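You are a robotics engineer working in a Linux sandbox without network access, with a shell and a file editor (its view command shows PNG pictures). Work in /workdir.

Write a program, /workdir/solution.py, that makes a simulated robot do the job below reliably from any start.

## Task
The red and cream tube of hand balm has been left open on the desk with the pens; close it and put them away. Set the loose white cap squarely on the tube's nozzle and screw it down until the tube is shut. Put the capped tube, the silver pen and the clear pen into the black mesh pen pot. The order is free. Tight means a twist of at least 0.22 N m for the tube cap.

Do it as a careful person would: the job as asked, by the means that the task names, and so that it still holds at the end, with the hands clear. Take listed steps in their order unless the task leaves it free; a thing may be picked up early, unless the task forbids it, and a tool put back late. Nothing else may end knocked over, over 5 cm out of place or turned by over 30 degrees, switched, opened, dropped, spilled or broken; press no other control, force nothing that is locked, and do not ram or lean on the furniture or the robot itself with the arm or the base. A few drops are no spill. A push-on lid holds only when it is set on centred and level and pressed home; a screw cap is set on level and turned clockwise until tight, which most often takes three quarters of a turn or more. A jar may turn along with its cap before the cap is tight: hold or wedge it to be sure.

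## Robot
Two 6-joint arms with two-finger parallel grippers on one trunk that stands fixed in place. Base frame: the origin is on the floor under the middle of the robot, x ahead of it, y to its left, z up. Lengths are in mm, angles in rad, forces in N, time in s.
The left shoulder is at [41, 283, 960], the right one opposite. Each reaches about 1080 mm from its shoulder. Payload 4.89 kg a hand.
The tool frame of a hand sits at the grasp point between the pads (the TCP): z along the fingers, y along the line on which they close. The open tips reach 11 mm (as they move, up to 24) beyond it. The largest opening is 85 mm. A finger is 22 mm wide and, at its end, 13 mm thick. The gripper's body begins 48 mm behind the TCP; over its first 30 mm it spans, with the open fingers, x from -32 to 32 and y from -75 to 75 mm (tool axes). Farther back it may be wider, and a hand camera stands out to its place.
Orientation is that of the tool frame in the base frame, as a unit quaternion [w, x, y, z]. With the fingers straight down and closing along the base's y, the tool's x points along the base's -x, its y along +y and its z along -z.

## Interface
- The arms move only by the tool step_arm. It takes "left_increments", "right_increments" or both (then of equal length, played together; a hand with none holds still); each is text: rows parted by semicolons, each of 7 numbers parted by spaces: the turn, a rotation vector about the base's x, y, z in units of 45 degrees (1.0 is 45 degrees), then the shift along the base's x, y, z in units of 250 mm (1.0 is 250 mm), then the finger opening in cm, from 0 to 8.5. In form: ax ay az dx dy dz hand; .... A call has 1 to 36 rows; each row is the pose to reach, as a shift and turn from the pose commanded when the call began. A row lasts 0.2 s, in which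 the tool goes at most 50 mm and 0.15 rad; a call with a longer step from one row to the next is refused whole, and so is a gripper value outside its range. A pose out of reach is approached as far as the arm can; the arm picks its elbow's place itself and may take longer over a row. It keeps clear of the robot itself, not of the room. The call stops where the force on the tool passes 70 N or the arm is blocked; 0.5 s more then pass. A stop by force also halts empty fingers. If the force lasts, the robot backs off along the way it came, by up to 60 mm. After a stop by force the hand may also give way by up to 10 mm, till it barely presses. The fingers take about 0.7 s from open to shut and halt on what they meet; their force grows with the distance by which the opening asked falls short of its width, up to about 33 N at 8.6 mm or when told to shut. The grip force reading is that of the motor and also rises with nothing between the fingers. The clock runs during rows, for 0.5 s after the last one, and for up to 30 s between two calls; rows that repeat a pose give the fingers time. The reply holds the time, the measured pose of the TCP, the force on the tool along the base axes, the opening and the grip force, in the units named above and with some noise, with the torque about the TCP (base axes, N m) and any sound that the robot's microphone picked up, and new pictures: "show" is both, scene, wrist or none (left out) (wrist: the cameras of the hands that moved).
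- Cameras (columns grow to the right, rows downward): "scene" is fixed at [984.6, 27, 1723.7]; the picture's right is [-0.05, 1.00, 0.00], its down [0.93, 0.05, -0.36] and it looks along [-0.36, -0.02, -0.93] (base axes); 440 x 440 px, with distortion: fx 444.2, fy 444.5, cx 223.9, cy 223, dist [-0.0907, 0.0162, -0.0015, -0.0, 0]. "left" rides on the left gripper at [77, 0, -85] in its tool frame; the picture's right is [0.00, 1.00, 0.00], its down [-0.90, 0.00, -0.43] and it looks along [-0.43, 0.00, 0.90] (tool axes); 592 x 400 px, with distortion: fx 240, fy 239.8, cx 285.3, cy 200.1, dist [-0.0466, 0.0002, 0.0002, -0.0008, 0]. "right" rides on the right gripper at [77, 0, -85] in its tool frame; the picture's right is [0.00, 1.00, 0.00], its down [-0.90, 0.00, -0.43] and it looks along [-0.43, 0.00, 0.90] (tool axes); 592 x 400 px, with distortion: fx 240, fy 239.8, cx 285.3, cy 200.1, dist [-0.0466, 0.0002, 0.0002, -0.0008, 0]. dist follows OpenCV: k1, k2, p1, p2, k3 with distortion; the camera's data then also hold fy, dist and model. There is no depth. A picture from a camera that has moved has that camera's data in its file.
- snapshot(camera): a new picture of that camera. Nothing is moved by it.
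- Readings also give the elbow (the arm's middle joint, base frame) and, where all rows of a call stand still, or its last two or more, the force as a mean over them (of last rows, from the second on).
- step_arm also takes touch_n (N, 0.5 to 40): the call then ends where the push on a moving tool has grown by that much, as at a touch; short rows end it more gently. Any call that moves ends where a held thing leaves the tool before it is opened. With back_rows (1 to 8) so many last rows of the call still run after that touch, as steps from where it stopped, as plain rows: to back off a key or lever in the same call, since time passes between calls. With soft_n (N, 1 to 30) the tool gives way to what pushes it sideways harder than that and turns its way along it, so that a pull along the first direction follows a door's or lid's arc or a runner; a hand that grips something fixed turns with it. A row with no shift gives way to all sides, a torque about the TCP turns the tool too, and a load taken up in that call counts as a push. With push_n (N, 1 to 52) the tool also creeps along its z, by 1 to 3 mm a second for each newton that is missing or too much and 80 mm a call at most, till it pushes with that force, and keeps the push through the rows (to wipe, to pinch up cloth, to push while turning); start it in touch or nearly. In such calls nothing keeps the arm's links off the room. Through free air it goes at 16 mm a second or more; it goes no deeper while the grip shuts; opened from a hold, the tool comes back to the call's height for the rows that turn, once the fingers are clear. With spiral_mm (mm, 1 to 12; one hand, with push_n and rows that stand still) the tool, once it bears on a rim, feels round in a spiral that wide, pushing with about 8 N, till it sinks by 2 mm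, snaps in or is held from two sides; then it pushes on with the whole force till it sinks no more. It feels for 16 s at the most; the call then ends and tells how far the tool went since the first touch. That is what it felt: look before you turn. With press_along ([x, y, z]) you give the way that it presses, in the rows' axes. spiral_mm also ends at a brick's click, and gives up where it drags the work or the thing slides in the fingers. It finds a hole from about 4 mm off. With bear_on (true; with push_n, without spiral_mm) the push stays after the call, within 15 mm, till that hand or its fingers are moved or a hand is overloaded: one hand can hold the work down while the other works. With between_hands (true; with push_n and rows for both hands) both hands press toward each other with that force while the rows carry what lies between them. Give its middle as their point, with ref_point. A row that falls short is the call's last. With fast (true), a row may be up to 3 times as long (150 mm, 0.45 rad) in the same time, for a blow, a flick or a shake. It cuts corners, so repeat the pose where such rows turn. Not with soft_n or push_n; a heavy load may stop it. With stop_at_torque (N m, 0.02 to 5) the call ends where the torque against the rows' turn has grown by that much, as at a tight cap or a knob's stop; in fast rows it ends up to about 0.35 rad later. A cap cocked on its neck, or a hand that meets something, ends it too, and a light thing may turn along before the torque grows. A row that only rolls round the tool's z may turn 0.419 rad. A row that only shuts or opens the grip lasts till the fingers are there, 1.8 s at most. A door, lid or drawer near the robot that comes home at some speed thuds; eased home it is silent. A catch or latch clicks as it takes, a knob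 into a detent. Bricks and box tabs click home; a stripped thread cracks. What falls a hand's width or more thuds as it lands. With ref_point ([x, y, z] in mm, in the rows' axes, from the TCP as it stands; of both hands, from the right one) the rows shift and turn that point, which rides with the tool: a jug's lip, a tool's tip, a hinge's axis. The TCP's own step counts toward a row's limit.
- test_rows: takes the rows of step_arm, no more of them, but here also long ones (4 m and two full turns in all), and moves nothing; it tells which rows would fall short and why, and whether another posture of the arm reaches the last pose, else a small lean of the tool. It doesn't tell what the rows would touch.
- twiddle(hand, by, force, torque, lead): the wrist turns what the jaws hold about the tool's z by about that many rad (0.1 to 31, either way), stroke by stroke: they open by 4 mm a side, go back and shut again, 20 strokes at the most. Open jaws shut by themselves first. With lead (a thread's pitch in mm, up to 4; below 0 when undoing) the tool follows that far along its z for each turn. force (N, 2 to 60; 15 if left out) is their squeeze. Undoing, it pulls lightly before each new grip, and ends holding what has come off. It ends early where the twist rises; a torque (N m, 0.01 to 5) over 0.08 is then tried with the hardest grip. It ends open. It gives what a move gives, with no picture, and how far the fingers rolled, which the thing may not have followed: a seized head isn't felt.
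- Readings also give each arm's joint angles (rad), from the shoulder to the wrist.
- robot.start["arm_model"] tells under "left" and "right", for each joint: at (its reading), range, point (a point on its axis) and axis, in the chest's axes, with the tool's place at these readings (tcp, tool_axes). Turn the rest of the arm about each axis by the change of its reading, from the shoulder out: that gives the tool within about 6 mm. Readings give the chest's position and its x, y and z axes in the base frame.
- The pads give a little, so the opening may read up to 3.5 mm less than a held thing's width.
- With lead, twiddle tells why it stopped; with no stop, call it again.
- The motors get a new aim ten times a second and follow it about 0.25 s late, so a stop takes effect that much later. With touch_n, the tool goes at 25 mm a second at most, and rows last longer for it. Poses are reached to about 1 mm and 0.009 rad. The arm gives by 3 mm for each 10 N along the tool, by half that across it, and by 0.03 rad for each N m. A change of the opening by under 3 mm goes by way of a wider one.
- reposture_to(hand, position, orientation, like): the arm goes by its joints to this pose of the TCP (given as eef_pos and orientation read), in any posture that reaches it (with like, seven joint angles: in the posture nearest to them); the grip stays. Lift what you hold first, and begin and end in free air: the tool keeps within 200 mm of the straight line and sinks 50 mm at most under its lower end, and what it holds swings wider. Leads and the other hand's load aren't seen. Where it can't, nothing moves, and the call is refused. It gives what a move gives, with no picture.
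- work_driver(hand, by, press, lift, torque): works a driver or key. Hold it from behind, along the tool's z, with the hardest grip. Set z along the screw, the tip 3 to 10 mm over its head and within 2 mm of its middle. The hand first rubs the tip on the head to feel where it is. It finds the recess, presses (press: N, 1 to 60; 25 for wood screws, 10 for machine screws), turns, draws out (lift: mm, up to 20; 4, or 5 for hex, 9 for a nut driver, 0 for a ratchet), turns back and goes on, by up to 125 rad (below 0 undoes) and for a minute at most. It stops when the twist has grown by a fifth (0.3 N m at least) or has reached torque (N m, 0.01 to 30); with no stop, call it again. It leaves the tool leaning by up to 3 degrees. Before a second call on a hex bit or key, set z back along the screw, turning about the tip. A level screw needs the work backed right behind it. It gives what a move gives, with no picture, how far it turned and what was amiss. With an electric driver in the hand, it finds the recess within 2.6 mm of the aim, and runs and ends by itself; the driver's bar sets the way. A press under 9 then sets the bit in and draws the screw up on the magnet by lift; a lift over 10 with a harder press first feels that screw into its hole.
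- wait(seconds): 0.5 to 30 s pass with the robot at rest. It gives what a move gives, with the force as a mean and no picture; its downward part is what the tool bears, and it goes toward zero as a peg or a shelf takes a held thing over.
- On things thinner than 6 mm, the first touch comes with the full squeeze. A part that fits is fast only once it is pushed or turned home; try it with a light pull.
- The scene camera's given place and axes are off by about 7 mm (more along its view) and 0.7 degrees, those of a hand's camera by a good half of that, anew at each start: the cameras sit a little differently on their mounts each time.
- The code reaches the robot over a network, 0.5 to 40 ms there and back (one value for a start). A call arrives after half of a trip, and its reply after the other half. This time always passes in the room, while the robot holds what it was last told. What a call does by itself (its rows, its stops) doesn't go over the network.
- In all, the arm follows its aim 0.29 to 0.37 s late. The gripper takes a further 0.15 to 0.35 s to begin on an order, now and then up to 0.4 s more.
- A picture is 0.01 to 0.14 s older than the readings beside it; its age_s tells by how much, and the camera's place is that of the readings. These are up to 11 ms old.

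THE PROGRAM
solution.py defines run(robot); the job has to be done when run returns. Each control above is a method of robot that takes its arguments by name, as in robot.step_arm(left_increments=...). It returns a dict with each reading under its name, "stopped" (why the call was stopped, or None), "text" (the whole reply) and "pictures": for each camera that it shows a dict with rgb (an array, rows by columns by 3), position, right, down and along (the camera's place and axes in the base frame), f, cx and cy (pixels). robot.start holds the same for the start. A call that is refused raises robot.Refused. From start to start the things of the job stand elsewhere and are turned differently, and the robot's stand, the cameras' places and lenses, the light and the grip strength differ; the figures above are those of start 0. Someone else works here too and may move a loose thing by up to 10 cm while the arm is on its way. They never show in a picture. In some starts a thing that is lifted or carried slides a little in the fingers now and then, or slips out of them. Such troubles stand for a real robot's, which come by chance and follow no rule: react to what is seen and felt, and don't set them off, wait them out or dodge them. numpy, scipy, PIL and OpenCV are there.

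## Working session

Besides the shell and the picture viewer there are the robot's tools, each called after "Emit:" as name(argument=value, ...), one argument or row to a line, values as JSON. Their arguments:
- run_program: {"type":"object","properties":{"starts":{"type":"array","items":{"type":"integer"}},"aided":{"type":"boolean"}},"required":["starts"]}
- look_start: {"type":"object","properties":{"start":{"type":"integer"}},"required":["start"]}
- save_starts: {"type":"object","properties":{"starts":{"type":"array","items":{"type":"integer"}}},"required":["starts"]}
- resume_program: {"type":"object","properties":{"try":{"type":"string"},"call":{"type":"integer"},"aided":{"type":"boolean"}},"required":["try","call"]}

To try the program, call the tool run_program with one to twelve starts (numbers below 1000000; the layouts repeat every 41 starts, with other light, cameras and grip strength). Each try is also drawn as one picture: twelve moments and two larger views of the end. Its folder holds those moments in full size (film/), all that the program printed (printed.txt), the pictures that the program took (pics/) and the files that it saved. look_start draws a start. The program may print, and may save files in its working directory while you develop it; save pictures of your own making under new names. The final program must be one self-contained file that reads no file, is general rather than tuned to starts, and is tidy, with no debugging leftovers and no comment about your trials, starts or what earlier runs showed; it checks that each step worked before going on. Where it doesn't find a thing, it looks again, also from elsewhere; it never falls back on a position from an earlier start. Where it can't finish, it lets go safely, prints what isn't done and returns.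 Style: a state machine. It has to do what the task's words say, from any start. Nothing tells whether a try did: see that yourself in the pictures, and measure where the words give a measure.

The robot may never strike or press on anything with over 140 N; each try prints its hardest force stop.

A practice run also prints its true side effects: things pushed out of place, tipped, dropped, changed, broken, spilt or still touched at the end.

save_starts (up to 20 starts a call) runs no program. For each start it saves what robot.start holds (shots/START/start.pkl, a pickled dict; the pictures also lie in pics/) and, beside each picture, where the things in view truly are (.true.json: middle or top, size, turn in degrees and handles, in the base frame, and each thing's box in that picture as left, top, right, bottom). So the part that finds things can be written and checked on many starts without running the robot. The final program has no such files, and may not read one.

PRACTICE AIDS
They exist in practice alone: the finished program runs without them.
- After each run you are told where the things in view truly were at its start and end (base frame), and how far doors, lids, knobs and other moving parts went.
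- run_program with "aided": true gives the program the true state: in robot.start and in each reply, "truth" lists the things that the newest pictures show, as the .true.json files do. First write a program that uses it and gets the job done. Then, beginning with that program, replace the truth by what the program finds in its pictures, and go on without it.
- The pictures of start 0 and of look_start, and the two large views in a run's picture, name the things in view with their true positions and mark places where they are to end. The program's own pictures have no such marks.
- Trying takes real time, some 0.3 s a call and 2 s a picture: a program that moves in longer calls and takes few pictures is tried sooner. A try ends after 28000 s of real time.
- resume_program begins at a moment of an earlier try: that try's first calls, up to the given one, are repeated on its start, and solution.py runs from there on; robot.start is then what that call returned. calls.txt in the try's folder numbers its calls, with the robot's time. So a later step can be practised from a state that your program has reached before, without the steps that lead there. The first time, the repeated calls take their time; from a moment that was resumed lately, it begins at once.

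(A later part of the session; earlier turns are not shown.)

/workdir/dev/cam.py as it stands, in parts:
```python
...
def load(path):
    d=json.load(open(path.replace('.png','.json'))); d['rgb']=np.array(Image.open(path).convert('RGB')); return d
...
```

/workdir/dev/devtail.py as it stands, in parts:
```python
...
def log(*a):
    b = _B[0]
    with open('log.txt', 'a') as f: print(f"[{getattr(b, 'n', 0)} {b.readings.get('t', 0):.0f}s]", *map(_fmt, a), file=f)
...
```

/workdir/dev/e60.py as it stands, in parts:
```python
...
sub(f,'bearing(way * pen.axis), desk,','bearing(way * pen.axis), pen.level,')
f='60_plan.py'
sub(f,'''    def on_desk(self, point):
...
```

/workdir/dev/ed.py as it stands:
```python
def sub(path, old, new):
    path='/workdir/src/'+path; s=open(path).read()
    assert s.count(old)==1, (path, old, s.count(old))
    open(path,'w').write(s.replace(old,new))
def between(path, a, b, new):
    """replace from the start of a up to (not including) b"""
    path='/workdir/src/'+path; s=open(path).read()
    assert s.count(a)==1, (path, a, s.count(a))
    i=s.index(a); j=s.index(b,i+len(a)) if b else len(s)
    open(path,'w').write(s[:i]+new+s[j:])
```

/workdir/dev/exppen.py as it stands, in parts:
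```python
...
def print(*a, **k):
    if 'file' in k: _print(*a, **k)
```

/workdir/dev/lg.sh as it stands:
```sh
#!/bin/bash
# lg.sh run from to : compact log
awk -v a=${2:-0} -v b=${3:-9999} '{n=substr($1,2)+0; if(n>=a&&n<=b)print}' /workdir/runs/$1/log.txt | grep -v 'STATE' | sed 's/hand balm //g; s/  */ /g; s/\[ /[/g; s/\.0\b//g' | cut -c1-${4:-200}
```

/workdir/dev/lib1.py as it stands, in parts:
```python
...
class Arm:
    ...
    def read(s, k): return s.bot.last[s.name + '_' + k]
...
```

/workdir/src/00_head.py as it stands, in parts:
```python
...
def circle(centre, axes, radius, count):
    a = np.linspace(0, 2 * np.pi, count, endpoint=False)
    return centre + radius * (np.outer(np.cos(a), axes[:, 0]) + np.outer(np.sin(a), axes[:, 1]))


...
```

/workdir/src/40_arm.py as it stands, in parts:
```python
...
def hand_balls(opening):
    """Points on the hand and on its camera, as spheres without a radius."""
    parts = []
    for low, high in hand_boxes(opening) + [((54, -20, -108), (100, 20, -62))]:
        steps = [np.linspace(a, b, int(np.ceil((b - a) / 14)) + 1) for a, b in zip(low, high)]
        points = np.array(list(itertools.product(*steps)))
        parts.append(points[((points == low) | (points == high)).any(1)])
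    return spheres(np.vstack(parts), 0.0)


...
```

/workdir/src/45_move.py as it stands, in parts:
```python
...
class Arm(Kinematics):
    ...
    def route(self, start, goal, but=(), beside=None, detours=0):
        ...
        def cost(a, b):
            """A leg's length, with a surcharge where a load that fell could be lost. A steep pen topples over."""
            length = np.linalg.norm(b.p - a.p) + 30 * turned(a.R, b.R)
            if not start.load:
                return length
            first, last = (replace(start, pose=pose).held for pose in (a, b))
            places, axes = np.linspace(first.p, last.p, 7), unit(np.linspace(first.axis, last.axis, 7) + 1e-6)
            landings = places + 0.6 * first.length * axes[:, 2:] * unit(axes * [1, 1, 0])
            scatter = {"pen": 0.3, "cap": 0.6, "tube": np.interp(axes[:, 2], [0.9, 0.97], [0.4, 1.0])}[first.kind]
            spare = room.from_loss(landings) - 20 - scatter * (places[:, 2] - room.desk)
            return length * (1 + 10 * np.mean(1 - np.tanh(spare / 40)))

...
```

View /workdir/runs/043_start4/film.png

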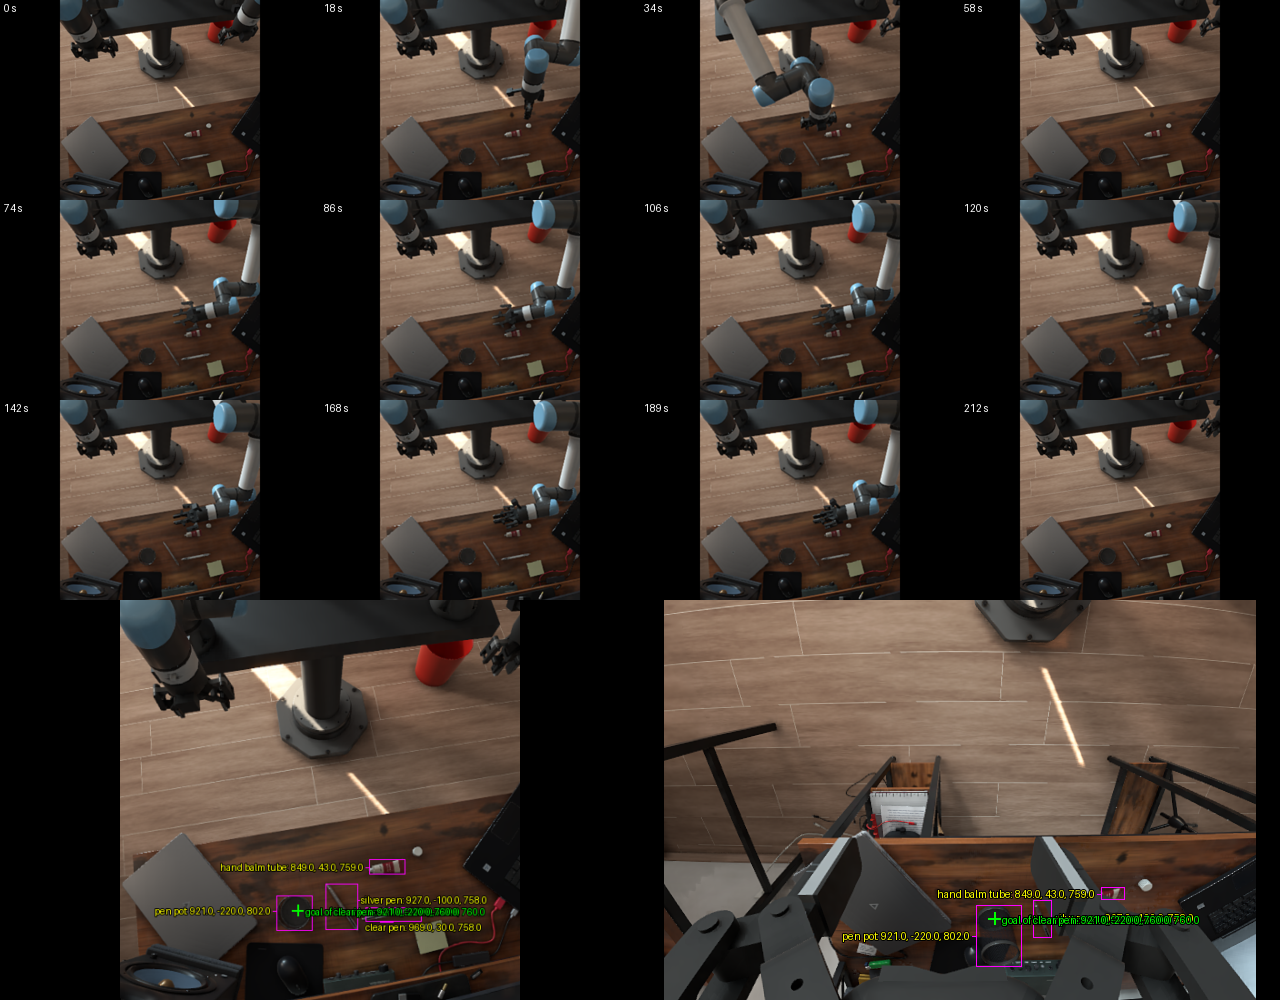

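```bash
cd /workdir/dev; python3 - <<'E'
from ed import *
sub('40_arm.py','''    """Points on the hand and on its camera, as spheres without a radius."""
    parts = []
''','''    """Points on the hand, its collar and its camera, as spheres without a radius."""
    parts = [circle(-back * Z, np.eye(3), 56.0, 24) for back in (81, 95, 109)]
''')
sub('60_plan.py','xxxxx','') if 0 else None
sub('45_move.py','''            """A leg's length, with a surcharge where a load that fell could be lost. A steep pen topples over."""
''','''            """A leg's length, with a surcharge where a load that fell could be lost.

            A steep pen topples over, and an upright tube springs farther than a slanted one.
            """
''')
E
sed -n 1,200p fake.py
```

```text
# kinematic stand-in for the simulator: tests the state machine's logic with ideal sight
import sys; ARG=sys.argv[1:]
exec(open('/workdir/dev/load.py').read())
import io, traceback
LOG=[]
def _f(a):
    if isinstance(a,Thing): return f"<{a.kind}{'+' if a.capped else ''} {a.p[:2].round()} {bearing(a.axis):.0f}/{angle_between(a.axis,Z):.0f}>"
    if isinstance(a,Pose): return '('+ps(a)+')'
    return str(a)
def log(*a): LOG.append(' '.join(map(_f,a)))
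def print(*a,**k): LOG.append('PRINT '+' '.join(map(str,a)))
import builtins
true_of=truth
def truth(b): return ''
class W: pass
class DV:
    def __init__(s): s.pose=Pose(np.zeros(3),np.eye(3))
    def hide(s,*a,**k): pass
def free_spot(th):
    r=W.room; b=th.balls(); o=np.vstack([t.balls() for t in r.things]+[np.zeros((1,4))])
    return min((r.from_clutter(b[:,:3],[3])-b[:,3]).min(),(r.from_edge(b)-8).min(),(r.pot_distance(b[:,:3])-b[:,3]).min(),(cdist(b[:,:2],o[:,:2])-b[:,3:]-o[:,3]).min()+2)>0
def land(th,sd,syaw,tumble=False):
    for k in range(400):
        p=th.p+W.rng.normal(0,sd+0.3*k,3); yaw=(bearing(th.axis) if th.lies or not sd else W.rng.uniform(0,360))+W.rng.normal(0,syaw+.2*k)
        if th.kind=='cap':
            m=W.rng.choice(3,p=[.5,.35,.15]) if tumble else (1 if th.lies else 0 if th.upright else 2)
            n=standing('cap',p,W.room.desk) if m==0 else lying('cap',p,yaw,W.room.desk) if m==1 else (lambda c:c.moved(c.pose.nudged([0,0,0,180,0,0])))(standing('cap',p,W.room.desk))
        else: n=lying(th.kind,p,yaw,W.room.desk,length=th.length,capped=th.capped)
        if free_spot(n): break
    W.room.things.append(n); return n
def drop(arm,slip):
    l=W.held.pop(arm.name); th=l.moved(arm.pose@l.pose); th.capped=th.kind=='tube' and W.capped
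    if any(o.kind==th.kind for o in W.held.values()): return
    if th.kind=='pot': W.room.update(W.room.pot,standing('pot',th.p,W.room.desk)); return
    if (th.capped or th.kind=='pen') and th.upright and flat_distance(th.at(TUBE_TAIL if th.capped else -th.length/2),W.room.pot.p)<40: W.room.stowed.append(th.moved(th.pose.shifted((W.room.desk+2-th.balls()[:,2].min())*Z))); return
    h=min((th.p[2]-W.room.desk)/100,1.5)
    n=land(th,(25 if th.kind=='cap' else 15)*h,25*h,True) if slip else land(th,0,0)
    if slip: log('   SLIP',n)
def someone():
    r=W.room; c=r.things+[r.pot]*(not any(l.kind=='pot' for l in W.held.values()))
    if not c: return
    th=c[W.rng.integers(len(c))]
    for k in range(100):
        d=heading(W.rng.uniform(0,360))*W.rng.uniform(25,100 if th.kind!='pot' else 60)
        n=th.moved(Pose(th.p+d,turn(Z,W.rng.uniform(-50,50))@th.pose.R))
        if min(flat_distance(n.p,s) for s in ([60,420,0],[60,-420,0]))>1050 or min(flat_distance(n.p,a.pose.p) for a in (W.body.left,W.body.right))<60: continue
        if th.kind=='pot':
            if min(r.from_clutter(n.p),r.from_edge(n.p))>50 and all(flat_distance(t.balls()[:,:3],n.p).min()>65 for t in r.things): r.update(th,n); break
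        else:
            r.things.remove(th); ok=free_spot(n) and r.from_edge(n.p)>40; r.things.append(n if ok else th)
            if ok: break
    log('   SOMEONE',th,n)
def play(self,poses,**o):
    W.calls+=1
    if W.calls>6000: raise RuntimeError('too many calls')
    if 'stop_at_torque' in o: return 'the torque grew'
    l=W.held.get(self.name); dist=np.linalg.norm(poses[-1].p-self.pose.p)
    slip_at=W.rng.integers(len(poses)) if l and l.kind!='pot' and dist>30 and 'touch_n' not in o and len(W.held)+0<3 and W.rng.random()<W.slip else -1
    if dist>100 and W.moves and W.rng.random()<0.05: W.moves-=1; someone()
    if not l: put(self,self.pose,self.grip)
    for k,p in enumerate(poses):
        if self.joints(p,limits=False)[2]<0.01: return 'out of reach'
        going=p.p[2]<self.pose.p[2]
        put(self,p)
        if k==slip_at: drop(self,True); put(self,p,0); return 'the held thing left the tool'
        if 'touch_n' in o and going:
            low=carried(p,hand_balls(round(self.opening)))[:,2].min()
            if low<W.room.desk or l and l.kind=='pot': return 'force on the tool'
            if l and l.kind=='cap' and 'left' in W.held and self.name=='right' and flat_distance(p.p,self.other.pose.p)<90 and rim_height(self.held,self.other.held)<49.8: return 'force on the tool'
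            if l and (l.moved(p@l.pose).balls()@[0,0,1,-1]).min()<W.room.desk-2: return 'force on the tool'
        if dist>30 and k%2==0 and 'touch_n' not in o:
            st=Stance(self,p,self.opening,None); near=[t for t in W.room.things+W.room.stowed+[W.room.pot] if (t.kind!='pot' and cdist([p.p],t.balls()[:,:3]).min()<45) or t.kind=='pot' and (l and l.kind=='pot' or self.opening==24 and not l)]
            g=W.room.clearance(st.balls(),near)
            if g<-3: W.hits+=1; log('   HIT',round(g),self.name,p)
    return None
def fingers(self,opening):
    self.grip=opening; l=W.held.get(self.name); tip=self.pose.apply([0,0,14])
    if opening>0:
        if l: drop(self,False)
        put(self,self.pose,opening); return
    o=W.held.get(self.other.name); c=[(cdist([tip],t.balls()[:,:3]).min(),t) for t in W.room.things]+[(abs(flat_distance(tip,W.room.pot.p)-39)+max(0,abs(tip[2]-W.room.desk-80)-15),W.room.pot)]
    if o and np.linalg.norm(tip-self.other.pose.p)<100:
        th=o.moved(self.other.pose@o.pose); w=24 if self.name=='right' else 16
    else:
        d,th=min(c,key=lambda x:x[0])
        if d>13: put(self,self.pose,0); return
        w={'pen':10,'cap':24,'tube':28,'pot':5}[th.kind]
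        if th.kind!='pot':
            W.room.things.remove(th)
            if th.kind=='pen':
                ax=cross(self.pose.R[:,1],Z); ax=ax*np.sign(ax@th.axis); s=(tip-th.p)@th.axis
                th=lying('pen',tip-s*unit(ax),bearing(ax),W.room.desk,length=th.length)
    W.held[self.name]=th.moved(self.pose.inverse()@th.pose); put(self,self.pose,w)
def call(self,control,**k):
    if control=='twiddle':
        if W.held.get('right') and W.held['right'].kind=='cap': W.capped=True
        W.held.pop('right',None); put(self.right,self.right.pose,36); return {'stopped':'torque asked'}
    return {}
Arm.play,Arm.fingers,Body.call,Body.view=play,fingers,call,lambda s,c:(lambda v:(setattr(v,'pose',Pose(getattr(s,c).pose.apply(CAMERA),np.eye(3))) if c!='scene' else 0,v)[1])(DV())
def nearest(th,d,kind=None):
    c=[t for t in W.room.things+[W.room.pot] if t.kind==th.kind and flat_distance(t.p,th.p)<d and (not t.lies or t.kind=='cap' or abs(t.axis@th.axis)>.97)]
    return min(c,key=lambda t:flat_distance(t.p,th.p),default=None)
def fit_on_desk(th,views):
    t=nearest(th,12)
    return replace(th,score=0) if not t else replace(th.moved(Pose(t.p,th.pose.R)) if th.kind!='tube' else t,score=1)
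def fit_pen_line(th,*a):
    t=nearest(th,30); return replace(th,score=1. if t and abs((t.p-th.p)@th.pose.R[:,0])<6 else 0)
def measure_pen(th,*a):
    t=nearest(th,40); return t and replace(t,score=1.)
measure_pen.debug=[0,0]
def fit_cap(th,*a):
    t=nearest(th,15); return replace(t,score=1.) if t else replace(th,score=0)
def face_cap(c,v): return c
face_cap.debug=[]
def fit_outline(th,*a,**k): return replace(th,score=1.)
def measure_rim(*a,**k): return 45.5
def spot_pot(*a): return replace(W.room.pot)
def spot_things(v,room,*a):
    if room.things: return []
    return [lying('pen',t.at(W.rng.normal(0,7)),bearing(t.axis)%180,room.desk,length=153,score=.45) if t.kind=='pen' else replace(t,score=1.) for t in W.room.things]
def Map(*a): return len(W.room.stowed)
def shows_more(a,b): return b>a
def survey(self):
    self.room=self.body.room=Room(W.room.origin); self.planner=Planner(self.body); self.surveyed=True; self.send_home(); return self.look
Job.survey=survey
def true_room(s,tr=true_room):
    global truth
    k,truth=truth,true_of
    try: return tr(s)
    finally: truth=k
def trial(seed,slip=None,moves=None):
    LOG.clear(); W.rng=np.random.default_rng(seed); s=seed%30
    W.room=true_room(s); W.held={}; W.capped=False; W.calls=W.hits=0; p0=W.room.pot.p
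    W.slip=[0,.1,.25][seed//30%3] if slip is None else slip; W.moves=[3,2,1][seed//30%3] if moves is None else moves
    job=Job(FakeRobot(start(s))); W.body=job.body; t=time.time()
    try: job.run()
    except Exception: LOG.append(traceback.format_exc())
    ok=len(W.room.stowed)==3 and W.capped and not W.held
    sb=[l[15:] for l in LOG if l.startswith('PRINT Setb') and 'left the tool' not in l]
    open(f'/tmp/fake_{seed}.txt','w').write('\n'.join(l for l in LOG if not l.startswith(('STATE','again','touch','grip','pot ','pre ','set ','twid','tube in','cap in','lowered'))))
    builtins.print(seed,'ok  ' if ok else 'FAIL',f'{time.time()-t:.0f}s calls {W.calls} slips {sum("SLIP" in l for l in LOG)} hits {W.hits} nudges {sum(l.startswith("nudge") for l in LOG)} shifts {sum(l.startswith("shift") for l in LOG)} pot {flat_distance(W.room.pot.p,job.pot_place):.0f}',{k[:34]:sb.count(k) for k in sb},'' if 'Done' in LOG[-1] else LOG[-1][-150:],flush=True)
if __name__=='__main__':
    for seed in (range(*map(int,ARG[0].split(':'))) if ':' in ARG[0] else map(int,ARG)): trial(seed)
```

```bash
cd /workdir/dev; (OMP_NUM_THREADS=1 timeout 560 python3 fake.py 0:90:3 > /tmp/fa.txt 2>&1 &  OMP_NUM_THREADS=1 timeout 560 python3 fake.py 31:90:2 > /tmp/fb.txt 2>&1; wait); cut -c1-200 /tmp/fa.txt /tmp/fb.txt
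```

```text
0 ok   4s calls 96 slips 0 hits 0 nudges 0 shifts 2 pot 0 {} 
3 ok   6s calls 96 slips 0 hits 0 nudges 0 shifts 2 pot 0 {} 
6 ok   5s calls 96 slips 0 hits 0 nudges 0 shifts 2 pot 0 {} 
9 ok   6s calls 109 slips 0 hits 0 nudges 0 shifts 3 pot 44 {} 
12 ok   4s calls 97 slips 0 hits 0 nudges 0 shifts 2 pot 0 {} 
15 ok   3s calls 71 slips 0 hits 0 nudges 0 shifts 0 pot 70 {} 
18 ok   5s calls 97 slips 0 hits 1 nudges 0 shifts 2 pot 0 {} 
21 ok   5s calls 112 slips 0 hits 0 nudges 0 shifts 3 pot 0 {} 
24 ok   12s calls 109 slips 0 hits 0 nudges 0 shifts 3 pot 42 {} 
27 ok   8s calls 99 slips 0 hits 0 nudges 0 shifts 3 pot 0 {'the pen is no longer where it was.': 1} 
30 ok   4s calls 96 slips 0 hits 0 nudges 0 shifts 2 pot 0 {} 
33 ok   6s calls 104 slips 1 hits 0 nudges 0 shifts 2 pot 28 {} 
36 ok   4s calls 95 slips 0 hits 0 nudges 0 shifts 2 pot 58 {} 
39 ok   6s calls 114 slips 1 hits 0 nudges 0 shifts 3 pot 42 {} 
42 ok   8s calls 118 slips 2 hits 2 nudges 0 shifts 3 pot 0 {'the pen is no longer where it was.': 1} 
45 ok   4s calls 93 slips 1 hits 3 nudges 0 shifts 1 pot 0 {} 
48 ok   11s calls 146 slips 3 hits 0 nudges 0 shifts 6 pot 0 {} 
51 ok   8s calls 117 slips 1 hits 0 nudges 0 shifts 4 pot 59 {} 
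54 ok   4s calls 95 slips 0 hits 0 nudges 0 shifts 2 pot 0 {} 
57 ok   10s calls 105 slips 1 hits 0 nudges 0 shifts 3 pot 49 {} 
60 ok   9s calls 149 slips 6 hits 0 nudges 0 shifts 5 pot 0 {} 
63 ok   28s calls 407 slips 22 hits 0 nudges 0 shifts 23 pot 0 {} 
66 ok   6s calls 132 slips 6 hits 0 nudges 0 shifts 4 pot 29 {} 
69 ok   5s calls 128 slips 4 hits 0 nudges 0 shifts 3 pot 0 {} 
72 ok   13s calls 204 slips 10 hits 0 nudges 0 shifts 5 pot 0 {} 
75 ok   6s calls 125 slips 2 hits 0 nudges 0 shifts 2 pot 0 {} 
78 ok   41s calls 232 slips 11 hits 0 nudges 0 shifts 10 pot 0 {} 
81 ok   16s calls 293 slips 17 hits 0 nudges 0 shifts 9 pot 0 {} 
84 ok   14s calls 147 slips 3 hits 0 nudges 0 shifts 3 pot 31 {} 
87 ok   21s calls 260 slips 15 hits 0 nudges 0 shifts 12 pot 0 {} 
31 ok   12s calls 200 slips 6 hits 0 nudges 0 shifts 8 pot 27 {} 
33 ok   6s calls 104 slips 1 hits 0 nudges 0 shifts 2 pot 28 {} 
35 ok   5s calls 104 slips 1 hits 0 nudges 0 shifts 3 pot 39 {} 
37 ok   9s calls 162 slips 4 hits 0 nudges 0 shifts 5 pot 0 {} 
39 ok   6s calls 114 slips 1 hits 0 nudges 0 shifts 3 pot 42 {} 
41 ok   12s calls 201 slips 3 hits 0 nudges 0 shifts 8 pot 0 {} 
43 ok   6s calls 138 slips 5 hits 0 nudges 0 shifts 2 pot 0 {} 
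45 ok   4s calls 93 slips 1 hits 3 nudges 0 shifts 1 pot 0 {} 
47 ok   8s calls 142 slips 2 hits 0 nudges 0 shifts 4 pot 0 {} 
49 ok   12s calls 118 slips 1 hits 0 nudges 0 shifts 4 pot 26 {'a close look shows no cap where on': 1} 
51 ok   8s calls 117 slips 1 hits 0 nudges 0 shifts 4 pot 59 {} 
53 ok   6s calls 108 slips 0 hits 0 nudges 0 shifts 3 pot 0 {} 
55 ok   26s calls 182 slips 4 hits 0 nudges 2 shifts 4 pot 70 {} PRINT Not done: the pot is not back in its place.
57 ok   11s calls 105 slips 1 hits 0 nudges 0 shifts 3 pot 49 {} 
59 ok   6s calls 88 slips 2 hits 1 nudges 0 shifts 2 pot 48 {} 
61 ok   6s calls 135 slips 6 hits 0 nudges 0 shifts 2 pot 0 {} 
63 ok   27s calls 407 slips 22 hits 0 nudges 0 shifts 23 pot 0 {} 
65 ok   16s calls 202 slips 7 hits 0 nudges 1 shifts 8 pot 38 {} 
67 ok   6s calls 118 slips 4 hits 0 nudges 0 shifts 3 pot 0 {} 
69 ok   5s calls 128 slips 4 hits 0 nudges 0 shifts 3 pot 0 {} 
71 ok   15s calls 237 slips 13 hits 0 nudges 0 shifts 10 pot 0 {} 
73 ok   5s calls 108 slips 3 hits 0 nudges 0 shifts 3 pot 0 {} 
75 ok   6s calls 125 slips 2 hits 0 nudges 0 shifts 2 pot 0 {} 
77 ok   29s calls 487 slips 22 hits 0 nudges 0 shifts 20 pot 40 {} 
79 ok   12s calls 137 slips 4 hits 0 nudges 0 shifts 6 pot 0 {} 
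81 ok   16s calls 293 slips 17 hits 0 nudges 0 shifts 9 pot 0 {} 
83 ok   9s calls 181 slips 7 hits 0 nudges 0 shifts 3 pot 0 {} 
85 ok   125s calls 411 slips 19 hits 0 nudges 0 shifts 24 pot 0 {} 
87 ok   21s calls 260 slips 15 hits 0 nudges 0 shifts 12 pot 0 {} 
89 ok   15s calls 276 slips 16 hits 0 nudges 0 shifts 8 pot 0 {} 
```

```bash
cd /workdir/dev; for s in 18 42 45 59; do echo "== $s"; grep -B4 -A1 HIT /tmp/fake_$s.txt | cut -c1-170 | head -12; done; echo; grep -v "^pen\|^cap\|^take\|^stow" /tmp/fake_55.txt | cut -c1-220 | tail -32
```

```text
== 18
seen <pot [ 851. -143.] 0/0> <pen [982. 181.] 98/90> <pen [925.  64.] 90/90> []
pen <pen [925.  50.] -90/90> 0
take right ([925.   0. 779.] z:90/26 x:90)
   SOMEONE <pot [ 851. -143.] 0/0> <pot [ 885. -105.] 0/0>
   HIT -11 right ([925.   0. 788.] z:90/26 x:90)
stow right ([840. -96. 877.] z:-44/70 x:163) 115.50000000000011
== 42
seen <pot [745. -83.] 0/0> <pen [864. -94.] 91/90> <pen [958.  35.] 67/90> <cap [725. 200.] 0/0> <tube [879. 295.] -92/82> []
   SOMEONE <pot [745. -83.] 0/0> <pot [773. -43.] 0/0>
cap <cap [725. 200.] 0/0> <cap [725. 200.] 0/0> [] 
capping ([880. 289. 823.] z:-90/14 x:-90) ([725. 200. 774.] z:-180/0 x:-120) ([810. 100. 838.] z:-107/85 x:-107) ([798.  62. 952.] z:73/11 x:163)
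   HIT -4 right ([792.  73. 821.] z:74/10 x:169)
   HIT -12 right ([798.  62. 821.] z:73/11 x:163)
stroke 33 the torque grew 0.026179938779928438 24 16 True
== 45
seen <pot [690. -49.] 0/0> <pen [925.  25.] 90/90> <pen [ 802. -122.] 60/90> []
pen <pen [ 800. -125.] 60/90> 0
take left ([825. -82. 779.] z:-120/26 x:-120)
   SOMEONE <pot [690. -49.] 0/0> <pot [740. -57.] 0/0>
   HIT -16 left ([795. -46. 846.] z:-118/24 x:-126)
   HIT -16 left ([825. -82. 788.] z:-120/26 x:-120)
   HIT -14 left ([825. -82. 806.] z:-120/26 x:-120)
stow left ([705. -52. 886.] z:42/54 x:-145) 112.5
== 59
seen <pot [716. -83.] 0/0> <tube [799.  43.] -91/82> <cap [770. 130.] 0/0> <pen [ 864. -219.] 79/90> <pen [948.  25.] 177/90> []
cap <cap [770. 130.] 0/0> <cap [770. 130.] 0/0> [] 
capping ([920. 189. 823.] z:-90/14 x:-90) ([770. 130. 774.] z:-180/0 x:-120) ([830. 100. 838.] z:-98/80 x:-98) ([823.  50. 949.] z:82/16 x:172)
   SOMEONE <pot [716. -83.] 0/0> <pot [762. -48.] 0/0>
   HIT -4 right ([823.  50. 821.] z:82/16 x:172)
stroke 33 the torque grew 0.02617993877990299 24 16 True

shift left ([832.  92. 777.] z:-120/35 x:60) ([817.  60. 775.] z:60/55 x:60)
   SLIP <cap [829.  63.] 0/0>
PRINT Setback: the left hand was stopped: the held thing left the tool.
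seen <pot [916. -81.] 0/0> <tube [899.  93.] -91/82> <pen [1042.  -41.] 38/90> <pen [1014.  119.] 100/90> <cap [829.  63.] 0/0> []
   SLIP <tube [909.  97.] -0/82>
PRINT Setback: the left hand was stopped: the held thing left the tool.
   SOMEONE <tube [909.  97.] -0/82> <tube [938. 163.] 46/82>
seen <pot [916. -81.] 0/0> <pen [1052.  -33.] 38/90> <pen [1013.  127.] 100/90> <tube [938. 163.] 46/82> <cap [850. -10.] 0/0> []
   SLIP <tube [931. 197.] 138/82>
PRINT Setback: the left hand was stopped: the held thing left the tool.
seen <pot [916. -81.] 0/0> <pen [1047.  -37.] 38/90> <pen [1012.  129.] 100/90> <cap [850. -10.] 0/0> <tube [931. 197.] 138/82> []
shift left ([919. 208. 773.] z:180/0 x:-42) ([889. 211. 773.] z:-60/0 x:-45)
seen <pot [916. -81.] 0/0> <pen [1045.  -39.] 38/90> <pen [1012.  132.] 100/90> <cap [850. -10.] 0/0> <tube [900. 200.] 135/82> []
stroke 33 the torque grew 0.02617993877993692 24 16 True
seen <pot [916. -81.] 0/0> <pen [1045.  -38.] 38/90> <pen [1012.  129.] 100/90> []
shift left ([1009.  148.  777.] z:-80/48 x:-80) ([905. 142. 777.] z:-105/48 x:-105)
   SOMEONE <pot [916. -81.] 0/0> <pot [ 915. -113.] 0/0>
seen <pot [ 915. -113.] 0/0> <pen [1046.  -38.] 38/90> <pen [899. 121.] 75/90> []
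PRINT Setback: the left hand was stopped: the held thing left the tool.
caught <pen [923. -77.] -0/11>
seen <pot [ 915. -113.] 0/0> <pen [1037.  -45.] 38/90> []
nudge right ([909. -74. 854.] z:0/15 x:0) [-37.37  32.17   0.  ]
pinch 5
seen <pot [878. -81.] 0/0> <pen [1039.  -43.] 38/90> []
nudge left ([859. -46. 854.] z:20/15 x:20) [-32.   0.   0.]
pinch 5
seen <pot [846. -81.] 0/0> <pen [1044.  -39.] 38/90> []
seen <pot [846. -81.] 0/0> []
seen <pot [846. -81.] 0/0> []
seen <pot [846. -81.] 0/0> []
seen <pot [846. -81.] 0/0> []
PRINT Not done: the pot is not back in its place.
```

```bash
cd /workdir/dev; python3 - <<'E'
import glob,re,numpy as np
n=0
for f in sorted(glob.glob('/workdir/runs/*/log.txt')):
    t=open(f).read()
    P=np.array([[float(a),float(b)] for a,b in re.findall(r'seen <pot \[\s*([-\d.]+)\s+([-\d.]+)',t)])
    if len(P)>1:
        n+=1
        d=np.linalg.norm(P-P[0],axis=1).max()
        if d>6: print(f[14:-8],round(d),'nudges',t.count('] nudge '))
print(n)
E
grep -c "no longer where" ../runs/*/log.txt | grep -v ":0" | cut -c9- | tr '\n' ' '
```

```text
014_start25 57 nudges 1
016_start66 28 nudges 0
019_start2 39 nudges 1
019_start66 28 nudges 0
020_start25 38 nudges 1
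021_start1 37 nudges 1
021_start27 12 nudges 0
026_start5 8 nudges 0
031_start18 6 nudges 0
032_start26 7 nudges 0
034_start131 82 nudges 0
036_start170 8 nudges 0
037_start171 10 nudges 0
038_start176 98 nudges 0
039_start217 65 nudges 0
80
016_start2/log.txt:7 016_start66/log.txt:15 016_start8/log.txt:3 017_start0/log.txt:1 017_start1/log.txt:1 017_start9/log.txt:1 019_start66/log.txt:1 026_start11/log.txt:1 026_start12/log.txt:1 032_start28/log.txt:1 034_start127/log.txt:1 036_start165/log.txt:1 036_start166/log.txt:1 036_start174/log.txt:1 
```

```bash
cd /workdir/dev; for r in 034_start131 016_start66 021_start27; do echo == $r; grep -h "seen <pot\|PRINT\|SLIP\|\] stow\|\] take" ../runs/$r/log.txt | sed 's/  */ /g' | awk '{k=($3=="seen")?$5 $6 $7:$0; if(substr(k,1,4)!=substr(p,1,4)||$3!="seen")print; if($3=="seen")p=k}' | cut -c1-130 | tail -24; done
```

```text
== 034_start131
[29 56s] seen <pot [858.2 -28.8 752.3] ax 0/0 s 0.95> <tube [899. 90.4 758.6] ax -92/82 s 0.95> <cap [869.9 178.5 759.8] ax 0/0 s 
[69 135s] SLIP <tube [866. 234.8 803.6] ax -54/83 s 0.95> seam 36 edge 113 high 51
[69 135s] PRINT Setback: the left hand was stopped: stopped in row 8 (left hand): the held thing left the tool; the commanded pose
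[74 145s] seen <pot [810.4 -94.3 752.3] ax 0/0 s 0.79> <tube [857.4 175.2 758.6] ax -47/82 s 0.89> <cap [803.9 100.1 759.8] ax 0/0
[104 198s] SLIP <tube [903.6 200.3 803.4] ax -50/82 s 0.89> seam 40 edge 151 high 51
[104 198s] SLIP <cap [804.5 100.5 804. ] ax 80/0 s 1.00> seam 0 edge 51 high 52
[104 198s] PRINT Setback: the right hand was stopped: stopped in row 7 (right hand): the held thing left the tool; the commanded p
[151 288s] SLIP <tube [910.9 39.2 816.1] ax -98/26 s 0.87> seam -8 edge 158 high 64
[151 288s] PRINT Setback: the left hand was stopped: stopped in row 16 (left hand): the held thing left the tool; the commanded po
[249 481s] SLIP <tube [863.2 248.9 803.9] ax -50/83 s 0.92> seam 40 edge 110 high 52
[249 481s] SLIP <cap [886.4 -4.9 927.3] ax -97/21 s 1.00> seam -36 edge 133 high 175
[249 481s] PRINT Setback: the right hand was stopped: stopped in row 10 (right hand): the held thing left the tool; the commanded 
[322 631s] take right ([ 970.8 -117.6 777.3] z 90/42 x 90)
[332 651s] stow right ([822. -98.7 889.2] z -20/37 x 160) 110.00
[373 746s] take right ([ 922. -133.2 778.4] z 87/26 x 87)
[389 774s] stow right ([794.5 -51.2 891.1] z -25/66 x -177) 110.00
[499 992s] stow right ([ 814.6 -117.8 879.6] z 101/12 x -142) 103.00
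[509 1011s] seen <pot [809.4 -94.1 752.3] ax 0/0 s 0.74> []
[530 1069s] PRINT Done: the shut tube and both pens are in the pot.
== 016_start66
[442 963s] take left ([862. 45.5 778.8] z -29/26 x -29)
[455 983s] stow left ([898.3 -55.4 894. ] z 17/54 x -155) 112.00
[459 991s] PRINT Setback: the pot is no longer where it was
[472 1020s] seen <pot [892. -69.9 752.6] ax 0/0 s 0.40> <pen [918. 16.5 757.1] ax 148/90 s 0.45 L153> <pen [1041.9 -41.4 757.1] ax
[474 1028s] take left ([862.8 47.2 778.8] z -30/26 x -30)
[482 1041s] stow left ([898. -54.3 894.5] z 18/54 x -155) 112.00
[486 1049s] PRINT Setback: the pot is no longer where it was
[499 1078s] seen <pot [891.9 -70.2 752.6] ax 0/0 s 0.38> <pen [920.2 16.3 757.1] ax 152/90 s 0.45 L153> <pen [1041.9 -41.4 757.1] 
[501 1086s] take left ([862.3 49.3 778.8] z -29/26 x -29)
[514 1106s] stow left ([897.2 -54.7 893.8] z 17/54 x -155) 112.00
[518 1114s] PRINT Setback: the pot is no longer where it was
[530 1142s] seen <pot [892. -69.8 752.6] ax 0/0 s 0.39> <pen [905.3 24.4 757.1] ax 148/90 s 0.45 L153> <pen [1041.9 -41.4 757.1] a
[533 1151s] take left ([864.1 48.4 778.8] z -30/26 x -30)
[548 1180s] stow left ([897.8 -54. 892.3] z 18/53 x -155) 112.00
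[552 1188s] PRINT Setback: the pot is no longer where it was
[564 1216s] seen <pot [891.8 -70.1 752.6] ax 0/0 s 0.39> <pen [902.6 25.7 757.1] ax 152/90 s 0.45 L153> <pen [1041.9 -41.4 757.1] 
[567 1226s] take left ([863.8 47.8 778.8] z -30/26 x -30)
[582 1254s] stow left ([896.4 -55.2 892.8] z 17/54 x -154) 112.00
[586 1262s] PRINT Setback: the pot is no longer where it was
[599 1292s] seen <pot [892. -69.8 752.6] ax 0/0 s 0.41> <pen [906.1 21. 757.1] ax 148/90 s 0.45 L153> <pen [1041.9 -41.4 757.1] ax
[602 1302s] take left ([862.4 46.6 778.8] z -30/26 x -30)
[617 1330s] stow left ([897.9 -53.8 894.1] z 18/54 x -154) 112.00
[621 1338s] PRINT Setback: the pot is no longer where it was
[621 1338s] PRINT Not done: only 0 of the 2 pens went into the pot.
== 021_start27
[340 761s] SLIP forced <tube [828.8 -13.5 938.3] ax -92/16 s 0.78> seam 79 edge 76 high 186
[342 765s] PRINT Setback: the right hand was stopped: forced drop.
[347 774s] seen <pot [ 811.7 -113.4 752.7] ax 0/0 s 0.70> <tube [862.9 67.7 759. ] ax 70/82 s 0.88> <pen [982.5 168.8 757.2] ax 10
[398 916s] stow right ([ 834.4 -121.4 880.5] z 161/12 x -111) 103.00
[412 948s] take left ([969.5 211.5 778.9] z -73/26 x -73)
[425 973s] stow left ([ 824.2 -108.3 897.6] z 20/53 x -160) 110.00
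[426 979s] SLIP forced <pen [848.7 -66.2 960.2] ax 48/23 s 1.00 L161> seam 118 edge 96 high 207
[428 983s] PRINT Setback: the left hand was stopped: forced drop.
[463 1065s] take left ([892. 133.4 778.9] z -105/26 x -105)
[475 1087s] stow left ([ 806.3 -144.3 894.8] z 5/59 x 164) 110.00
[476 1092s] SLIP forced <pen [831.4 -36.6 941.9] ax 33/41 s 1.00 L161> seam 110 edge 78 high 189
[478 1096s] PRINT Setback: the left hand was stopped: forced drop.
[513 1175s] take left ([891.8 133.4 778.9] z -106/26 x -106)
[527 1200s] stow left ([ 806.1 -143.7 895.3] z 5/59 x 164) 110.00
[572 1331s] take right ([ 904. -154. 777.8] z 90/42 x 90)
[585 1351s] stow right ([ 807.9 -136.3 890.8] z -13/40 x 154) 110.00
[586 1356s] SLIP forced <pen [ 849.8 -110. 943.3] ax -67/51 s 1.00 L150> seam 41 edge 97 high 191
[588 1359s] PRINT Setback: the right hand was stopped: forced drop.
[593 1369s] seen <pot [ 810.8 -113. 752.7] ax 0/0 s 0.74> <pen [ 866.1 -123.8 757.2] ax 84/90 s 0.44 L153> []
[621 1441s] take left ([866.6 -46.2 778.6] z -76/34 x -76)
[635 1468s] stow left ([ 806.5 -150.5 886.7] z 28/55 x -174) 110.00
[640 1476s] stow left ([ 801.8 -148.8 886.7] z 28/55 x -174) 110.00
[652 1498s] seen <pot [ 803.3 -121.8 752.7] ax 0/0 s 0.62> []
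[675 1563s] PRINT Done: the shut tube and both pens are in the pot.
```

```bash
cd /workdir/dev; cat > t99.py <<'E'
import glob,pickle,numpy as np,os
for run in sorted(glob.glob('/workdir/runs/0[23]*')):
    prev={}
    for f in sorted(glob.glob(run+'/snap_*.pkl')):
        try: d=pickle.load(open(f,'rb'))
        except Exception: continue
        for t in d.get('truth') or []:
            if t['name']=='pen pot':
                c=np.array(t['centre'])
                if prev and np.linalg.norm(c-prev['c'])>12: print(run[14:],prev['f'][-16:-4],f[-16:-4],prev['c'],c,prev['y'],t.get('yaw'),t.get('tilt'))
                prev=dict(c=c,f=f,y=t.get('yaw'))
E
python3 t99.py; ./lg.sh 034_start131 29 75 150 | head -20
```

```text
020_start25 ap_191_right ap_201_scene [916. -81. 802.] [878. -84. 802.] -161.0 -159.0 0
021_start1 ap_298_right ap_308_scene [794. -31. 802.] [806. -65. 802.] -169.0 -171.0 0
034_start131 nap_056_left nap_059_left [858. -27. 802.] [809. -93. 802.] -51.0 -51.0 0
038_start176 ap_285_right ap_303_scene [745. -83. 802.] [718.  11. 802.] -13.0 -14.0 0
039_start217 nap_032_left ap_037_right [745. -83. 802.] [ 708. -136.  802.] -13.0 -14.0 0
[29 56s] seen <pot [858.2 -28.8 752.3] ax 0/0 s 0.95> <tube [899. 90.4 758.6] ax -92/82 s 0.95> <cap [869.9 178.5 759.8] ax 0/0 s 1.00> <pen [1024.7 -
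[32 68s] cap <cap [870.3 178.6 759.8] ax 0/0 s 1.00> <cap [870.3 178.6 759.8] ax 0/0 s 1.00> [(1, np.float64(0.98), np.float32(-0.02))] tube:[899, 93,
[32 68s] shift left ([870.3 178.6 774.2] z -0/0 x 90) ([803. 100. 774.2] z 0/0 x 90)
[34 72s] again <cap [870.3 178.6 759.8] ax 0/0 s 1.00> <cap [870.5 178.7 759.8] ax 0/0 s 0.97>
[40 81s] touch [0.4 -0.5 0.6]
[44 86s] grip 24.00
[53 104s] seen <pot [858.1 -28.7 752.3] ax 0/0 s 0.95> <tube [899. 90.4 758.6] ax -92/82 s 0.95> <cap [803.9 100.1 759.8] ax 0/0 s 0.89> <pen [1024.7 
[56 112s] cap <cap [804.6 100.3 759.8] ax 0/0 s 0.95> <cap [804.6 100.3 759.8] ax 0/0 s 0.95> [(1, np.float64(0.98), np.float32(-0.02)), (1, np.float6
[59 119s] again <tube [899. 90.4 758.6] ax -92/82 s 0.95> <tube [899.1 90.5 758.6] ax -91/82 s 0.92>
[63 125s] touch [-0.4 -0.8 0.9]
[67 130s] grip 27.50
[68 132s] capping ([870.9 242.2 824.2] z -51/14 x -50) ([804.6 100.3 774.2] z -180/0 x -120) ([893. 100. 837.3] z -98/70 x -98) ([882.4 30.4 936.5] z 
[69 135s] call step_arm stopped in row 8 (left hand): the held thing left the tool; the commanded pose is now the measured one []
[69 135s] SLIP <tube [866. 234.8 803.6] ax -54/83 s 0.95> seam 36 edge 113 high 51
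[69 135s] PRINT Setback: the left hand was stopped: stopped in row 8 (left hand): the held thing left the tool; the commanded pose is now the measured
[74 145s] seen <pot [810.4 -94.3 752.3] ax 0/0 s 0.79> <tube [857.4 175.2 758.6] ax -47/82 s 0.89> <cap [803.9 100.1 759.8] ax 0/0 s 0.89> <pen [1024.
```

```bash
cd /workdir/dev; cat ../src/50_find.py | sed -n 1,205p
```

```text
# ---------------------------------------------------------------------------------------------------- finding

class Map:
    """A square of a picture, laid flat at some height and seen from above; rows run along x, columns along y."""

    def __init__(self, view, centre, half, step):
        self.step, self.eye = step, view.pose.p
        span = np.arange(-round(half / step), round(half / step) + 1) * step
        self.points = grid(np.array(centre, float), X, Y, span, span)
        self.rgb, self.seen = view.sample(self.points)

    def mean(self, values, along, across):
        """The mean over boxes of this size, which lie along the columns."""
        return cv2.blur(values, (self.cells(along), self.cells(across)))

    def filled(self, values):
        """The values, with their median where the room isn't seen."""
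        return np.where(self.seen, values, np.median(values[self.seen]) if self.seen.any() else 0).astype(np.float32)

    def cells(self, length):
        return 2 * int(length / self.step / 2) + 1

    def ahead(self, values, along=0.0, across=0.0):
        return np.roll(values, (-round(across / self.step), -round(along / self.step)), (0, 1))

    def disc(self, diameter):
        return cv2.getStructuringElement(cv2.MORPH_ELLIPSE, (self.cells(diameter),) * 2)

    def peaks(self, score, least):
        """The places where the score has a peak of at least this height, the highest first."""
        found = (score == ndimage.maximum_filter(score, self.cells(14))) & (score > least)
        return self.points[found][np.argsort(-score[found])]

    def sweep(self, layers, allowed, response, yaws):
        """The best score, place and bearing of a pattern that `response` looks for along the columns."""
        size, best = self.seen.shape, (-np.inf, None, None)
        stack = np.dstack([allowed, *layers]).astype(np.float32)
        for yaw in yaws:
            warp = cv2.getRotationMatrix2D(((size[0] - 1) / 2,) * 2, 90 - yaw, 1)
            inside, *turned_layers = cv2.split(cv2.warpAffine(stack, warp, size))
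            score = np.where(inside > 0.5, response(*turned_layers), -np.inf)
            row, column = np.unravel_index(score.argmax(), size)
            if score[row, column] > best[0]:
                v, u = cv2.invertAffineTransform(warp) @ [column, row, 1]
                best = (float(score[row, column]), self.points[0, 0] + self.step * np.array([u, v, 0]), yaw)
        return best


def find_desk(views, height):
    """The desk's origin: the shift of the furniture model that best explains where bare wood is seen."""
    step, votes = 3.0, 0.0
    points = grid(np.array([0, 0, height]), X, Y, np.arange(450, 1250, step), np.arange(-650, 650, step))
    for view in views:
        rgb, seen = view.sample(points)
        colour = greyness(rgb)
        wood = np.percentile(colour[seen & (np.abs(points[..., 1]) < 200) & (points[..., 0] > 750)], 30)
        votes = votes + seen * np.clip((wood + 0.3 - colour) / 0.15, -1, 1)
    model = grid(Z, X, Y, np.arange(-60, 400, step), np.arange(-450, 450, step))
    bare = (model[..., 0] > 0) & (Room.box_distances(model, Room.FURNITURE[Room.FLAT]).min(-1) > 0)
    match = cv2.matchTemplate(np.float32(votes), np.float32(2.0 * bare - 1), cv2.TM_CCORR)
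    row, column = np.unravel_index(match.argmax(), match.shape)
    return points[row, column] - model[0, 0] * [1, 1, 0]


def best_of(things, least):
    return max((thing for thing in things if thing.score > least), key=lambda thing: thing.score, default=None)


def on_desk(room, top):
    """The places of a map where a loose thing can lie: on the bare desk or on flat clutter."""
    local = top.points - room.origin
    return top.seen & (local[..., 0] > 0) & (local[..., 0] < 420) & (room.from_clutter(top.points, room.BEDS) > 4) \
        & (local[..., 1] > -420) & (local[..., 1] < 550)


def bedded(thing, view, room):
    """A thing that seemed to lie on the desk, raised along the line of sight onto any flat clutter under it."""
    level, sight = room.level(thing.p), view.pose.p - thing.p
    return replace(thing, pose=thing.pose.shifted(sight * (level - thing.level) / sight[2]), level=level)


def apart(top, known, gap):
    """The places of a map that are this far from where the known things show in it."""
    free, corner = np.ones(top.seen.shape, np.uint8), top.points[0, 0]
    for ball in itertools.chain(*(thing.balls() for thing in known)):
        place = top.eye + (ball[:3] - top.eye) * (corner - top.eye)[2] / (ball[:3] - top.eye)[2]
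        row, column = np.round((place - corner)[:2] / top.step).astype(int)
        cv2.circle(free, (int(column), int(row)), round((ball[3] + gap) / top.step), 0, -1)
    return free > 0


def spot_tube(view, room, centre, half, step):
    """The lying tube, by its red band between two cream ones, and whether it has its cap on."""
    top = Map(view, np.r_[centre[:2], room.desk + 12], half, step)

    def response(light, red):
        front, middle, rear = (top.ahead(top.mean(light, size, 14), at) for at, size in ((28, 20), (0, 22), (-24, 10)))
        beside = np.maximum(*(top.ahead(top.mean(light, 20, 6), 28, side) for side in (-19, 19)))
        band, seam = top.mean(red, 22, 16), top.ahead(top.mean(red, 6, 22), -38)
        cream = np.maximum(*(top.ahead(top.mean(red, 10, 14), at) for at in (28, -24)))
        return np.minimum.reduce([front - middle, rear - middle, 1.5 * (band - cream)]) \
            + 0.3 * np.minimum(front - beside, 1) + 0.5 * np.minimum(seam - cream, 1)

    score, place, yaw = top.sweep([lightness(top.rgb), crimson(top.rgb)], on_desk(room, top), response,
                                  range(0, 360, 8))
    if score < 0.6:
        return None
    tube = fit_on_desk(bedded(lying("tube", place, yaw, room.desk), view, room), [view])
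    if measure_rim(tube, [view]):
        tube = fit_on_desk(replace(tube, capped=True), [view])
    return tube if tube.score > 0.5 else None


def whiteness(view, cap):
    """How much lighter than its surroundings the lightest part of the cap is, less any tint."""
    rings = np.array([circle(cap.p, view.pose.R, radius, 16) for radius in (3, 6, 9, 11, 19, 21)])
    rgb = view.sample(rings)[0]
    inside = rgb[:4].reshape(-1, 3)
    lightest = inside[np.argsort(lightness(inside))[-12:]].mean(0)
    return lightness(lightest) - np.median(lightness(rgb[4:])) - 2 * np.ptp(log_colours(lightest))


def spot_cap(view, room, centre, half, step, known):
    """The cap: a white patch or ring of its size and outline that isn't part of a known thing."""
    top = Map(view, np.r_[centre[:2], room.desk + 11], half, step)
    white = top.filled(np.log(top.rgb.min(-1) + 8) + greyness(top.rgb))
    patch = cv2.morphologyEx(white, cv2.MORPH_OPEN, top.disc(13))
    score = cv2.GaussianBlur(patch - cv2.morphologyEx(patch, cv2.MORPH_OPEN, top.disc(44)), (0, 0), 5 / step)
    for place in top.peaks(score * (on_desk(room, top) & apart(top, known, 7)), 0.3)[:6]:
        cap = fit_on_desk(bedded(standing("cap", place, room.desk), view, room), [view])
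        if whiteness(view, cap) > 0.4:
            cap = cap if cap.score > 0.9 else fit_cap(cap, [view])
            if cap.score > 0.72:
                return cap
    return None


def tones(rgb, gap=1):
    """Greyness and lightness, with dark lines of up to so many rows, such as a pen's clip, filled in."""
    return np.dstack([greyness(rgb), cv2.morphologyEx(lightness(rgb), cv2.MORPH_CLOSE, np.ones((gap, 1)))])


def contrasts(line, *flanks):
    """By how much the tones of a line differ from each flank's as a pen's do: greyer than wood, lighter than grey."""
    weight = np.where(np.minimum(*flanks)[..., 0] > -0.2, 1.0, 0.25)
    return [(line - flank)[..., 0] + weight * (line - flank)[..., 1] for flank in flanks]


def spot_pens(view, room, centre, half, step, known):
    """Pens, as straight ridges that stand out from both their flanks; which end is which is left open.

    A faint or partly hidden ridge, or one on the clutter, only counts while a pen is unaccounted for.
    """
    top = Map(view, np.r_[centre[:2], room.desk + PEN_RADIUS], half, step)
    allowed, pens = on_desk(room, top), []

    def response(grey, light, usable):
        line = top.mean(np.dstack([grey, light]), 6, 5)
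        ridge = np.minimum(*contrasts(line, top.ahead(line, 0, -9), top.ahead(line, 0, 9)))
        return top.mean(np.clip(ridge, -0.1, 0.45) * usable, 130, 0)

    listed = len(room.find("pen"))
    for count in range(listed, 2):
        missed = count + sum(thing.kind == "pen" for thing in room.stowed) < 2
        usable = allowed & apart(top, [*known, *pens], 3) & (missed or room.from_clutter(top.points) > 8)
        score, place, yaw = top.sweep([tones(top.rgb), usable], allowed, response, range(0, 180, 4))
        if score < (0.17 if missed else 0.33):
            break
        pens.append(bedded(lying("pen", place, yaw, room.desk, length=PEN_LENGTH, score=score), view, room))
    return pens


def spot_things(view, room, centre, half):
    """The loose things in a picture that the room doesn't list yet."""
    found = [] if room.find("tube") else [spot_tube(view, room, centre, half, 2.5)]
    known = room.things + room.phantoms + [thing for thing in found if thing]
    if not any(thing.capped or thing.kind == "cap" for thing in known + room.stowed if thing not in room.phantoms):
        found.append(spot_cap(view, room, centre, half, 2.0, known))
    found = [thing for thing in found if thing]
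    return found + spot_pens(view, room, centre, half, 2.5, known + found)


def spot_pot(view, room, centre, half, step):
    """The pot: of the places with a grey floor under a grey ring, the one where its outline fits best."""
    floor, rim = (Map(view, np.r_[centre[:2], room.desk + h], half, step) for h in (POT_FLOOR, POT_HEIGHT))
    radius = np.hypot(*np.mgrid[-50:50.1:step, -50:50.1:step])
    score = 0.0
    for top, inner, outer in ((floor, (0, 37), (43, 49)), (rim, (37, 41), (43, 48))):
        inside, outside = (np.float32((radius >= a) & (radius <= b)) for a, b in (inner, outer))
        score = score + cv2.filter2D(top.filled(greyness(top.rgb)), -1, inside / inside.sum() - outside / outside.sum())
    score = score * (room.from_clutter(floor.points) > 30) * (room.from_edge(floor.points) > 10)
    pots = [standing("pot", place, room.desk) for place in floor.peaks(score, 0.2)[:5]] + [room.pot]
    return best_of([fit_on_desk(fit_on_desk(pot, [view]), [view]) for pot in pots if pot], 0.55)


def shows_more(before, after):
    """Whether the second of two maps of the pot has light things in it that the first has not."""
    gain = lightness(after.rgb) - cv2.dilate(lightness(before.rgb), np.ones((3, 3)))
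    return ((gain > 0.3) * after.disc(len(gain) * after.step - 1)).sum() * after.step ** 2 > 30
```

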